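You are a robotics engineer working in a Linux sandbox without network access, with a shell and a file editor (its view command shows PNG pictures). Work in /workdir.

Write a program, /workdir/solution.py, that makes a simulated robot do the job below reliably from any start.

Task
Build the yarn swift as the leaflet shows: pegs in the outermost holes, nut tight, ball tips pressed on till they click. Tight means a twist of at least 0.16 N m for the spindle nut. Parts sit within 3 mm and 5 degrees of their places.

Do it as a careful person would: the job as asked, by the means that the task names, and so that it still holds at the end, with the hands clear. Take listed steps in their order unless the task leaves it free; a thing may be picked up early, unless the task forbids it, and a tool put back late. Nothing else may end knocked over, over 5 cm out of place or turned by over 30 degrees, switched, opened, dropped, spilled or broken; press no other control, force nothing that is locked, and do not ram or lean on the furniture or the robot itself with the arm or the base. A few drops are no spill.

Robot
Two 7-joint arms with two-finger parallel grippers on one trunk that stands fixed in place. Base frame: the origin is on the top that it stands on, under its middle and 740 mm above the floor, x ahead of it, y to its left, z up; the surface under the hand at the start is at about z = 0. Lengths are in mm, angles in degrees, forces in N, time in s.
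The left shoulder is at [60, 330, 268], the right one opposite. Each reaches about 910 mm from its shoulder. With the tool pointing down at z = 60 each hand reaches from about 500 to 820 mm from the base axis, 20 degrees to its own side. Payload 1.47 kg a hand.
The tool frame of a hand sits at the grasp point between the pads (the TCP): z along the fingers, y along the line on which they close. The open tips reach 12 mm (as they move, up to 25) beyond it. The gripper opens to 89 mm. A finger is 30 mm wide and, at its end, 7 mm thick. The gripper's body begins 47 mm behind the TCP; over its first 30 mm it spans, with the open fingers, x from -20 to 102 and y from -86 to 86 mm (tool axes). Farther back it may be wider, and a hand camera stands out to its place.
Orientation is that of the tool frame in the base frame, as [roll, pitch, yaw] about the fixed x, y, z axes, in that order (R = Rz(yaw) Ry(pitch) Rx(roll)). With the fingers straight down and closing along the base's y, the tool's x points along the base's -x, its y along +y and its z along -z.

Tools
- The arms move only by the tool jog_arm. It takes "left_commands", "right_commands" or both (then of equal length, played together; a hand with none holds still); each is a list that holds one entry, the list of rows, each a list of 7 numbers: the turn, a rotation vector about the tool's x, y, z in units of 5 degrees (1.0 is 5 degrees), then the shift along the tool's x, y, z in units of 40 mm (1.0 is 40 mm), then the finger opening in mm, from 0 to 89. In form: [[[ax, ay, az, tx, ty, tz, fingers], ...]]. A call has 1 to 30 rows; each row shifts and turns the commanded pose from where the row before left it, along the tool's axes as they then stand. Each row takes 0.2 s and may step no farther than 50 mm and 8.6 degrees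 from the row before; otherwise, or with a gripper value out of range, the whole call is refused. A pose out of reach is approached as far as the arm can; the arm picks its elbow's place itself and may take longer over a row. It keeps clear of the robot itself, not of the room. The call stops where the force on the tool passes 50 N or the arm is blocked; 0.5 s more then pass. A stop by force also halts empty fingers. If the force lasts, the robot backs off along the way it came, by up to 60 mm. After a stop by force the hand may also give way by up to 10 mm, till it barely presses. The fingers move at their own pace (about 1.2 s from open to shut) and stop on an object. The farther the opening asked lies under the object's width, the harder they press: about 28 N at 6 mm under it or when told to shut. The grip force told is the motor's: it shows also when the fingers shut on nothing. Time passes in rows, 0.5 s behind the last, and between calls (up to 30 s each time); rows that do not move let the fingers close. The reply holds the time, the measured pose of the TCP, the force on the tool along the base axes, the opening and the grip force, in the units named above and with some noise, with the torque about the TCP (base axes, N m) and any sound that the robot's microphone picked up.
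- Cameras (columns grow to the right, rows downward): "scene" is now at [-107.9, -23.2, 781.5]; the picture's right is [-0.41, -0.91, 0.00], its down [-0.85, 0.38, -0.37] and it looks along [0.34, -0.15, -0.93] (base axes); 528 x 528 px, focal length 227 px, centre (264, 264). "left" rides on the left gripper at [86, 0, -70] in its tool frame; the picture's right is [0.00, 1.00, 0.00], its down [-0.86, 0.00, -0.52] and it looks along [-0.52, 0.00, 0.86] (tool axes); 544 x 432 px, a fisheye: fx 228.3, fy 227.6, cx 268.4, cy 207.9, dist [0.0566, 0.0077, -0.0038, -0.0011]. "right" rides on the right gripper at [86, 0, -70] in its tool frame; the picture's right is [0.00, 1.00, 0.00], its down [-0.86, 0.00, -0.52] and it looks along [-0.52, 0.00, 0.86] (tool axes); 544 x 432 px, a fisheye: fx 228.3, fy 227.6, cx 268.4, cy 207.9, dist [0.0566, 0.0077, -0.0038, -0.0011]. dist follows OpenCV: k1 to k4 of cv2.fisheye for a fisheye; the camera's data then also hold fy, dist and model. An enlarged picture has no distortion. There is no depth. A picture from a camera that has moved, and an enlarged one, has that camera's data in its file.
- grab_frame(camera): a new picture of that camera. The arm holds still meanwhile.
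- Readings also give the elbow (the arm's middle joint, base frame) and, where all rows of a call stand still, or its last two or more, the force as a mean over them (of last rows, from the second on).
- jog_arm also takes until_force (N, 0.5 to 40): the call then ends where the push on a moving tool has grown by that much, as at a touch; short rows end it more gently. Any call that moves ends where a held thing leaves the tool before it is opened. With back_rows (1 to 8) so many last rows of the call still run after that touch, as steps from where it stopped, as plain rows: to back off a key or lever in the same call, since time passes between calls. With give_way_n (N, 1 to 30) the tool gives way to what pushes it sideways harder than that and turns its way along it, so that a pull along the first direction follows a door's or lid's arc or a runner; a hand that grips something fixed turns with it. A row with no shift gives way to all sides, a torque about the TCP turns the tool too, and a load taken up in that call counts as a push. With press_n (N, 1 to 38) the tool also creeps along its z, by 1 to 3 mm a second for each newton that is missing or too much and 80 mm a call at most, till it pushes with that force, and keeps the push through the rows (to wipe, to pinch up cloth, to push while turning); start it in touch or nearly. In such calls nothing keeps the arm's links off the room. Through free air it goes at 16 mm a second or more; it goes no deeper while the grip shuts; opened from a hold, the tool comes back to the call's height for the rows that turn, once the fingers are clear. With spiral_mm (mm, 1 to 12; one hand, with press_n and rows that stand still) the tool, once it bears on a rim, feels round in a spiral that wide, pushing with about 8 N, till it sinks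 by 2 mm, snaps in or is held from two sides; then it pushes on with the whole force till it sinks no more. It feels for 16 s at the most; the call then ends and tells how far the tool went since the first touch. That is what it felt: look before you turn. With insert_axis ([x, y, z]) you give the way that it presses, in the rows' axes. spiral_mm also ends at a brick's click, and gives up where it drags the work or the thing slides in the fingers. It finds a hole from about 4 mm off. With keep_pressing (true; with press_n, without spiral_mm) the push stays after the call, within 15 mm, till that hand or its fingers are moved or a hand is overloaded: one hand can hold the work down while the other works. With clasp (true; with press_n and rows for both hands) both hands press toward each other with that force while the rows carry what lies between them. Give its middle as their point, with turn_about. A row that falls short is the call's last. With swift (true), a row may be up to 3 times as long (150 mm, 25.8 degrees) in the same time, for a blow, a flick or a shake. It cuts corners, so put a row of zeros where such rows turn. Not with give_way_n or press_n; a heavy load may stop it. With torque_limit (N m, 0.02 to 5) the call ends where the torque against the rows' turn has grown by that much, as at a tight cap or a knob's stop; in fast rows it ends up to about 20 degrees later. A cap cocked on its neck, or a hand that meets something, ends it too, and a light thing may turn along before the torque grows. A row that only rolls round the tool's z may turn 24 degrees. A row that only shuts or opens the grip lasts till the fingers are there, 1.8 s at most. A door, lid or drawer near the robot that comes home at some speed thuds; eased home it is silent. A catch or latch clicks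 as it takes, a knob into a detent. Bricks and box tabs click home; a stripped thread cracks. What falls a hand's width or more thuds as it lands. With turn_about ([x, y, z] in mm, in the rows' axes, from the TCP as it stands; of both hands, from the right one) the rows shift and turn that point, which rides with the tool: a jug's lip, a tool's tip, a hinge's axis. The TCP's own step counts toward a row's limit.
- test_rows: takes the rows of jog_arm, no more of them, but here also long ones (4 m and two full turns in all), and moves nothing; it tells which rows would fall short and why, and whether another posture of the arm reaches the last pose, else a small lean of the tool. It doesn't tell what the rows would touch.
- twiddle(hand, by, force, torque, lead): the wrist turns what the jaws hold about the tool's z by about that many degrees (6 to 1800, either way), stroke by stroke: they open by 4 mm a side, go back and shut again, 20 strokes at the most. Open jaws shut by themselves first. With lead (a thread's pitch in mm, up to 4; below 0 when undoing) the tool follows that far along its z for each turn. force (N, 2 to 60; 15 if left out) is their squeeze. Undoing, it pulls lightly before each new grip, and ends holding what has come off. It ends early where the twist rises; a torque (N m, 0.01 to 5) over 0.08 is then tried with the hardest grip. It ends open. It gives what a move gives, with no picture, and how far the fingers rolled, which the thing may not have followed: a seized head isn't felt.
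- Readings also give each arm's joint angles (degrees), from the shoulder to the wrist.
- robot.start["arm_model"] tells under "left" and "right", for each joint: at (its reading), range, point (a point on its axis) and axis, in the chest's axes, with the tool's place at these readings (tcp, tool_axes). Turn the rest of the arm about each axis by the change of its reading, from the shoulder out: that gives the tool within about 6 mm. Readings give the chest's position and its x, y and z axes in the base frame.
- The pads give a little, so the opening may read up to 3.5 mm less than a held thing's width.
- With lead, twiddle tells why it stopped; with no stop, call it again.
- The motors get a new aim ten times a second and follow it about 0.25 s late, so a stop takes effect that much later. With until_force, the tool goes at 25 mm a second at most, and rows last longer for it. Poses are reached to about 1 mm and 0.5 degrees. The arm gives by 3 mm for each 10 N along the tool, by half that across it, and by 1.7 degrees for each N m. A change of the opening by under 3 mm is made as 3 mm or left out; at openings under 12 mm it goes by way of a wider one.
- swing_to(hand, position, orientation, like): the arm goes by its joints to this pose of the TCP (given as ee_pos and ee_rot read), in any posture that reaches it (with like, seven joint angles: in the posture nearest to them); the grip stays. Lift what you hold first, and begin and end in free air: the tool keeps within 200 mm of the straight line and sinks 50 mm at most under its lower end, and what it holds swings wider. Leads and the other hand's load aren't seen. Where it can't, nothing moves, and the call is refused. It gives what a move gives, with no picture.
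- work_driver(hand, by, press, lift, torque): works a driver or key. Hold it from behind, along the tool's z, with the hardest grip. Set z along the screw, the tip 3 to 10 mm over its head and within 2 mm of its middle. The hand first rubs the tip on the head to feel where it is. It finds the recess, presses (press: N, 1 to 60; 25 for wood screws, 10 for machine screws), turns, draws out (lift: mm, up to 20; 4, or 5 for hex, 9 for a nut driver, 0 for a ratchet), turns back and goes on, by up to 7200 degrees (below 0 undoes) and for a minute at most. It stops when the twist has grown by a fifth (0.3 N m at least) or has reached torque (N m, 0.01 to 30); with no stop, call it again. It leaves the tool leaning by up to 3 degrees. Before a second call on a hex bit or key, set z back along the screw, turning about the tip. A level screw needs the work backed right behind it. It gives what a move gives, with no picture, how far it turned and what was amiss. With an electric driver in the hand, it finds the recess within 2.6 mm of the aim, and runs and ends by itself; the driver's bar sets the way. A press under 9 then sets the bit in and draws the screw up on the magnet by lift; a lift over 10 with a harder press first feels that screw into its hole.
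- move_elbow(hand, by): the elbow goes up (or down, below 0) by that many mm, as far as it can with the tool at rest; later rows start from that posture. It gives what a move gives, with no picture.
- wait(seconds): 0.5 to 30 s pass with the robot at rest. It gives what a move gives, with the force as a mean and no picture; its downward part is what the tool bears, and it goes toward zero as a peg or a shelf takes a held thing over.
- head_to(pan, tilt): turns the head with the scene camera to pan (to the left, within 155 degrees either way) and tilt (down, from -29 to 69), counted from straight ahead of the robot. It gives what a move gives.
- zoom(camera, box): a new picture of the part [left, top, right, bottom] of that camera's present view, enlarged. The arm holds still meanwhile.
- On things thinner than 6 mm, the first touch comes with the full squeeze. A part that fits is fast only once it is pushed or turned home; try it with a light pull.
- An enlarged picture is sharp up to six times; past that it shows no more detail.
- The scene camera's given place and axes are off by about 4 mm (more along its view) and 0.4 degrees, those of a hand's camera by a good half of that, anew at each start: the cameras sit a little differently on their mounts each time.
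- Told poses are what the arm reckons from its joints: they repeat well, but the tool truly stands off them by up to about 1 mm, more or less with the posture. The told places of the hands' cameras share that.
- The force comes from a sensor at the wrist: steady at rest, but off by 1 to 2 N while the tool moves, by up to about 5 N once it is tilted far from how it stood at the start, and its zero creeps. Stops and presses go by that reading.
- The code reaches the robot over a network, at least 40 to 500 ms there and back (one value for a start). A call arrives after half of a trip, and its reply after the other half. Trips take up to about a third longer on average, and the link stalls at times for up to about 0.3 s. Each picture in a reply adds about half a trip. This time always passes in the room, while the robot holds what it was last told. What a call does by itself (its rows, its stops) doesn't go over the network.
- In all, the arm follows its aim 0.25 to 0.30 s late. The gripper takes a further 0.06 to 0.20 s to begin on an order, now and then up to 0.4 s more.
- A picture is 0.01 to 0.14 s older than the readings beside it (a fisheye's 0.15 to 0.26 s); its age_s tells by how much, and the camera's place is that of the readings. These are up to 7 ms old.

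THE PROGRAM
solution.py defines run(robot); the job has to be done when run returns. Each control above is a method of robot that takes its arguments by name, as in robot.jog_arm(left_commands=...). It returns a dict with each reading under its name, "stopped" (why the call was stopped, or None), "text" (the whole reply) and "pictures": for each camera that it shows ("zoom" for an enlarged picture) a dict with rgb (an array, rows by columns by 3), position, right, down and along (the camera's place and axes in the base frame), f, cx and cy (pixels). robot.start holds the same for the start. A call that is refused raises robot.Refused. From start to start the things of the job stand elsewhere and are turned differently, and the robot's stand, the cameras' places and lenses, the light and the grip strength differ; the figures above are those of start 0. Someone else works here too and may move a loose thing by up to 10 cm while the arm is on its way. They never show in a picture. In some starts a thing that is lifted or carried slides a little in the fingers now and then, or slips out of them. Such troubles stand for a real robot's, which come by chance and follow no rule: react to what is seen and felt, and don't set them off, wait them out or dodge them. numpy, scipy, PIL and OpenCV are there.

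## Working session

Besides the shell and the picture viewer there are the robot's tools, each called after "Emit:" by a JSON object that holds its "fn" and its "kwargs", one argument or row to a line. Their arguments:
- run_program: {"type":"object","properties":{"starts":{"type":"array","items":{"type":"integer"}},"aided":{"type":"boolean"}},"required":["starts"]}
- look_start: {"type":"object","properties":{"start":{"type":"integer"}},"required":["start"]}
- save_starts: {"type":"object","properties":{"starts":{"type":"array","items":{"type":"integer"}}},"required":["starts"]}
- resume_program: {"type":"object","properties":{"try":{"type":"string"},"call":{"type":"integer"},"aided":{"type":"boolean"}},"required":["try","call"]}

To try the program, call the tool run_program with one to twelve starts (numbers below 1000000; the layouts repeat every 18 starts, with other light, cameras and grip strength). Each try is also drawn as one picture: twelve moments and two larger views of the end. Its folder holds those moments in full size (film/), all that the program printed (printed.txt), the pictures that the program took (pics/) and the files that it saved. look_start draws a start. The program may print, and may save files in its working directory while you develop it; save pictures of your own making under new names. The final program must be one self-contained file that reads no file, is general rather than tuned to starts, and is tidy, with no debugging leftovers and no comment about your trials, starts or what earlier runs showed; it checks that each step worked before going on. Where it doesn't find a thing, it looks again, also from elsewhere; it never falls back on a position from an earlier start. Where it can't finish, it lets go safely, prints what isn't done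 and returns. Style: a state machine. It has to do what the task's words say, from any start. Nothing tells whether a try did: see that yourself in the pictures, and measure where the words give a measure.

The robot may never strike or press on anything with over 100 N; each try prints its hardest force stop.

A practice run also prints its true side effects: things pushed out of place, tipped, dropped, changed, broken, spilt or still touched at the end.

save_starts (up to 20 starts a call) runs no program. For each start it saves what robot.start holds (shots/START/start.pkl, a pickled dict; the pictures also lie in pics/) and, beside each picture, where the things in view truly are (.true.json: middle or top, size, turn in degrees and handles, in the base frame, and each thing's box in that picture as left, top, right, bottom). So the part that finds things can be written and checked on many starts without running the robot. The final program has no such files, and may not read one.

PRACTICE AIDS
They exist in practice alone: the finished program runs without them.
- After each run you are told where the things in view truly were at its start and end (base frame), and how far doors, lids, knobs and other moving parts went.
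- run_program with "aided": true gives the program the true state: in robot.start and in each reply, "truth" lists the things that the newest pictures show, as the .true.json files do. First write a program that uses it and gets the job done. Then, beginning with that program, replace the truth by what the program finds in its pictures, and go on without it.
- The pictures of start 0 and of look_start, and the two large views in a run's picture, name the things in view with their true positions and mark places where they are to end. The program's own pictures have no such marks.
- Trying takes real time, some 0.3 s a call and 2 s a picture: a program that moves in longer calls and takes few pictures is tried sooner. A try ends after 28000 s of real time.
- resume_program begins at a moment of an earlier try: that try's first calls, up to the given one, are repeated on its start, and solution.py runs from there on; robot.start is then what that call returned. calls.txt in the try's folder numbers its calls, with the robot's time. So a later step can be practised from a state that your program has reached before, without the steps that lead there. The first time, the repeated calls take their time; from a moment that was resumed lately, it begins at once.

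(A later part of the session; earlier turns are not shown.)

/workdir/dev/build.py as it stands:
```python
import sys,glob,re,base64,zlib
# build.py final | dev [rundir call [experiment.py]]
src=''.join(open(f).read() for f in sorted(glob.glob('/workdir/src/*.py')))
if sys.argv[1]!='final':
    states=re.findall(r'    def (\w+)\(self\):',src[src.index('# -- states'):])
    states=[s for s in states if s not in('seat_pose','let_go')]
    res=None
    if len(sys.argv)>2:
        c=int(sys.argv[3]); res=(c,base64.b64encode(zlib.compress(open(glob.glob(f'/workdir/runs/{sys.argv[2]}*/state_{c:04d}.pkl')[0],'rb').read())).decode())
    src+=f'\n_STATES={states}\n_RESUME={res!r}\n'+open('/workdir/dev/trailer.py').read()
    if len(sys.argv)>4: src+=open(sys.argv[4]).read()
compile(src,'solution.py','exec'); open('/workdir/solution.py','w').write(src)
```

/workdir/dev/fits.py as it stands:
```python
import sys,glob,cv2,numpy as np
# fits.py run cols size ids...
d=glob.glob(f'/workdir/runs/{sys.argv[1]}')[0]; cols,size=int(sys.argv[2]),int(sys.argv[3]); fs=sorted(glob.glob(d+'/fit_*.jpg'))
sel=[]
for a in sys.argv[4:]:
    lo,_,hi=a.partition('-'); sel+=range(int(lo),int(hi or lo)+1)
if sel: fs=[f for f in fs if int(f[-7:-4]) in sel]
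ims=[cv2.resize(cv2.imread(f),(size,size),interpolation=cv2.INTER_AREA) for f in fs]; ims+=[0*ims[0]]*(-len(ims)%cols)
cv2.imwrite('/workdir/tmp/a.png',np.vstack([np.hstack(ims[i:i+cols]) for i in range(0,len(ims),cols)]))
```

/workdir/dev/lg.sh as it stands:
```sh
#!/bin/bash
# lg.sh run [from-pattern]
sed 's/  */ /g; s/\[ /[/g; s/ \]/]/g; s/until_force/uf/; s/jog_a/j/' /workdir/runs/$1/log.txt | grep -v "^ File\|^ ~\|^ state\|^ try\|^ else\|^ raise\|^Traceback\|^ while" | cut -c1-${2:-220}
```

```bash
cd /workdir && python3 dev/build.py dev
```

```text
(no output)
```

Emit:
{"fn": "run_program", "kwargs": {
  "starts": [0,1,2,3,16]
}}

```text
start 0: the program ran to its end; ended at 984 s after 553 calls; force stops 0; side effects: none; picture: runs/029_start0/film.png
truly, at the start (base frame, mm): 
truly, at the end (base frame, mm): swift base middle [285.0, -222.0, 58.0], turned -112.0 degrees; cross foot middle [284.0, -222.0, 11.0], turned -22.0 degrees; spacer column middle [284.0, -222.0, 42.0], turned -57.0 degrees; bearing ring middle [285.0, -222.0, 92.0], turned -16.0 degrees; swift arm middle [285.0, -221.0, 79.0], turned 65.0 degrees; swift arm middle [285.0, -221.0, 79.0], turned -25.0 degrees; yarn peg middle [104.0, -136.0, 130.0], turned 65.0 degrees; yarn peg middle [465.0, -307.0, 130.0], turned 4.0 degrees; yarn peg middle [200.0, -402.0, 130.0], turned -71.0 degrees; yarn peg middle [370.0, -40.0, 130.0], turned -11.0 degrees; spindle nut middle [285.0, -222.0, 105.0], turned 108.0 degrees; ball tip middle [370.0, -40.0, 190.0], turned 173.0 degrees; ball tip middle [200.0, -402.0, 189.0], turned 65.0 degrees; ball tip middle [104.0, -136.0, 189.0], turned 155.0 degrees; ball tip middle [465.0, -307.0, 189.0], turned 40.0 degrees
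The yarn swift is built.

start 1: the program ran to its end; ended at 250 s after 123 calls; force stops 0; side effects: none; picture: runs/029_start1/film.png
truly, at the start (base frame, mm): 
truly, at the end (base frame, mm): 
swing_to was refused: it found no way there; nothing moved
the left hand was stopped: fell short
swing_to was refused: it found no way there; nothing moved
swing_to was refused: it found no way there; nothing moved
swing_to was refused: it found no way there; nothing moved
swing_to was refused: it found no way there; nothing moved
swing_to was refused: it found no way there; nothing moved
Not done: washer, lower arm, upper arm, washer, nut, peg, peg, peg, peg, ball, ball, ball, ball

start 2: the program ran to its end; ended at 1206 s after 657 calls; force stops 0; side effects: none; picture: runs/029_start2/film.png
truly, at the start (base frame, mm): 
truly, at the end (base frame, mm): swift base middle [307.0, -271.0, 58.0], turned -129.0 degrees; cross foot middle [307.0, -271.0, 11.0], turned 141.0 degrees; spacer column middle [308.0, -271.0, 42.0], turned -15.0 degrees; bearing ring middle [308.0, -270.0, 92.0], turned -51.0 degrees; swift arm middle [309.0, -271.0, 79.0], turned 43.0 degrees; swift arm middle [309.0, -270.0, 79.0], turned -48.0 degrees; yarn peg middle [101.0, -189.0, 11.0], turned 148.0 degrees; yarn peg middle [443.0, -419.0, 129.0], turned -3.0 degrees; yarn peg middle [161.0, -406.0, 130.0], turned -78.0 degrees; yarn peg middle [456.0, -136.0, 130.0], turned -17.0 degrees; spindle nut middle [307.0, -271.0, 105.0], turned 109.0 degrees; ball tip middle [4.0, -589.0, 12.0], turned -1.0 degrees; ball tip middle [457.0, -132.0, 194.0], turned 81.0 degrees; ball tip middle [211.0, -733.0, 12.0], turned 8.0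 degrees; ball tip middle [161.0, -403.0, 193.0], turned 35.0 degrees
the right hand was stopped: stopped in row 4 (right hand): the held thing left the tool; the commanded pose is now the measured one
the right hand was stopped: stopped in row 1 (right hand): the held thing left the tool; the commanded pose is now the measured one
the fingers did not close on the washer
the place for the ball is not where it was
the ball does not go home
the place for the ball is not where it was
the place for the ball is not where it was
the place for the ball is not where it was
the place for the ball is not where it was
the place for the ball is not where it was
the place for the ball is not where it was
Not done: ball, ball, ball

start 3: the program ran to its end; ended at 342 s after 167 calls; force stops 0; side effects: none; picture: runs/029_start3/film.png
truly, at the start (base frame, mm): 
truly, at the end (base frame, mm): 
the base is not where it was seen
the base is not where it was seen
the base is not where it was seen
the base is not where it was seen
swing_to was refused: it found no way there; nothing moved
the fingers did not close on the washer
swing_to was refused: it found no way there; nothing moved
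swing_to was refused: it found no way there; nothing moved
swing_to was refused: it found no way there; nothing moved
swing_to was refused: it found no way there; nothing moved
swing_to was refused: it found no way there; nothing moved
Not done: washer, lower arm, upper arm, washer, nut, peg, peg, peg, peg, ball, ball, ball, ball

start 16: the program ran to its end; ended at 259 s after 129 calls; force stops 0; side effects: none; picture: runs/029_start16/film.png
truly, at the start (base frame, mm): 
truly, at the end (base frame, mm): 
the right arm was stopped: stopped (right hand): the held thing left the tool; the commanded pose is now the measured one
the base was not found
the base is not where it was seen
the base was not found
the base was not found
the base is not where it was seen
the base was not found
Not done: base, foot, spacer, washer, lower arm, upper arm, washer, nut, peg, peg, peg, peg, ball, ball, ball, ball
```

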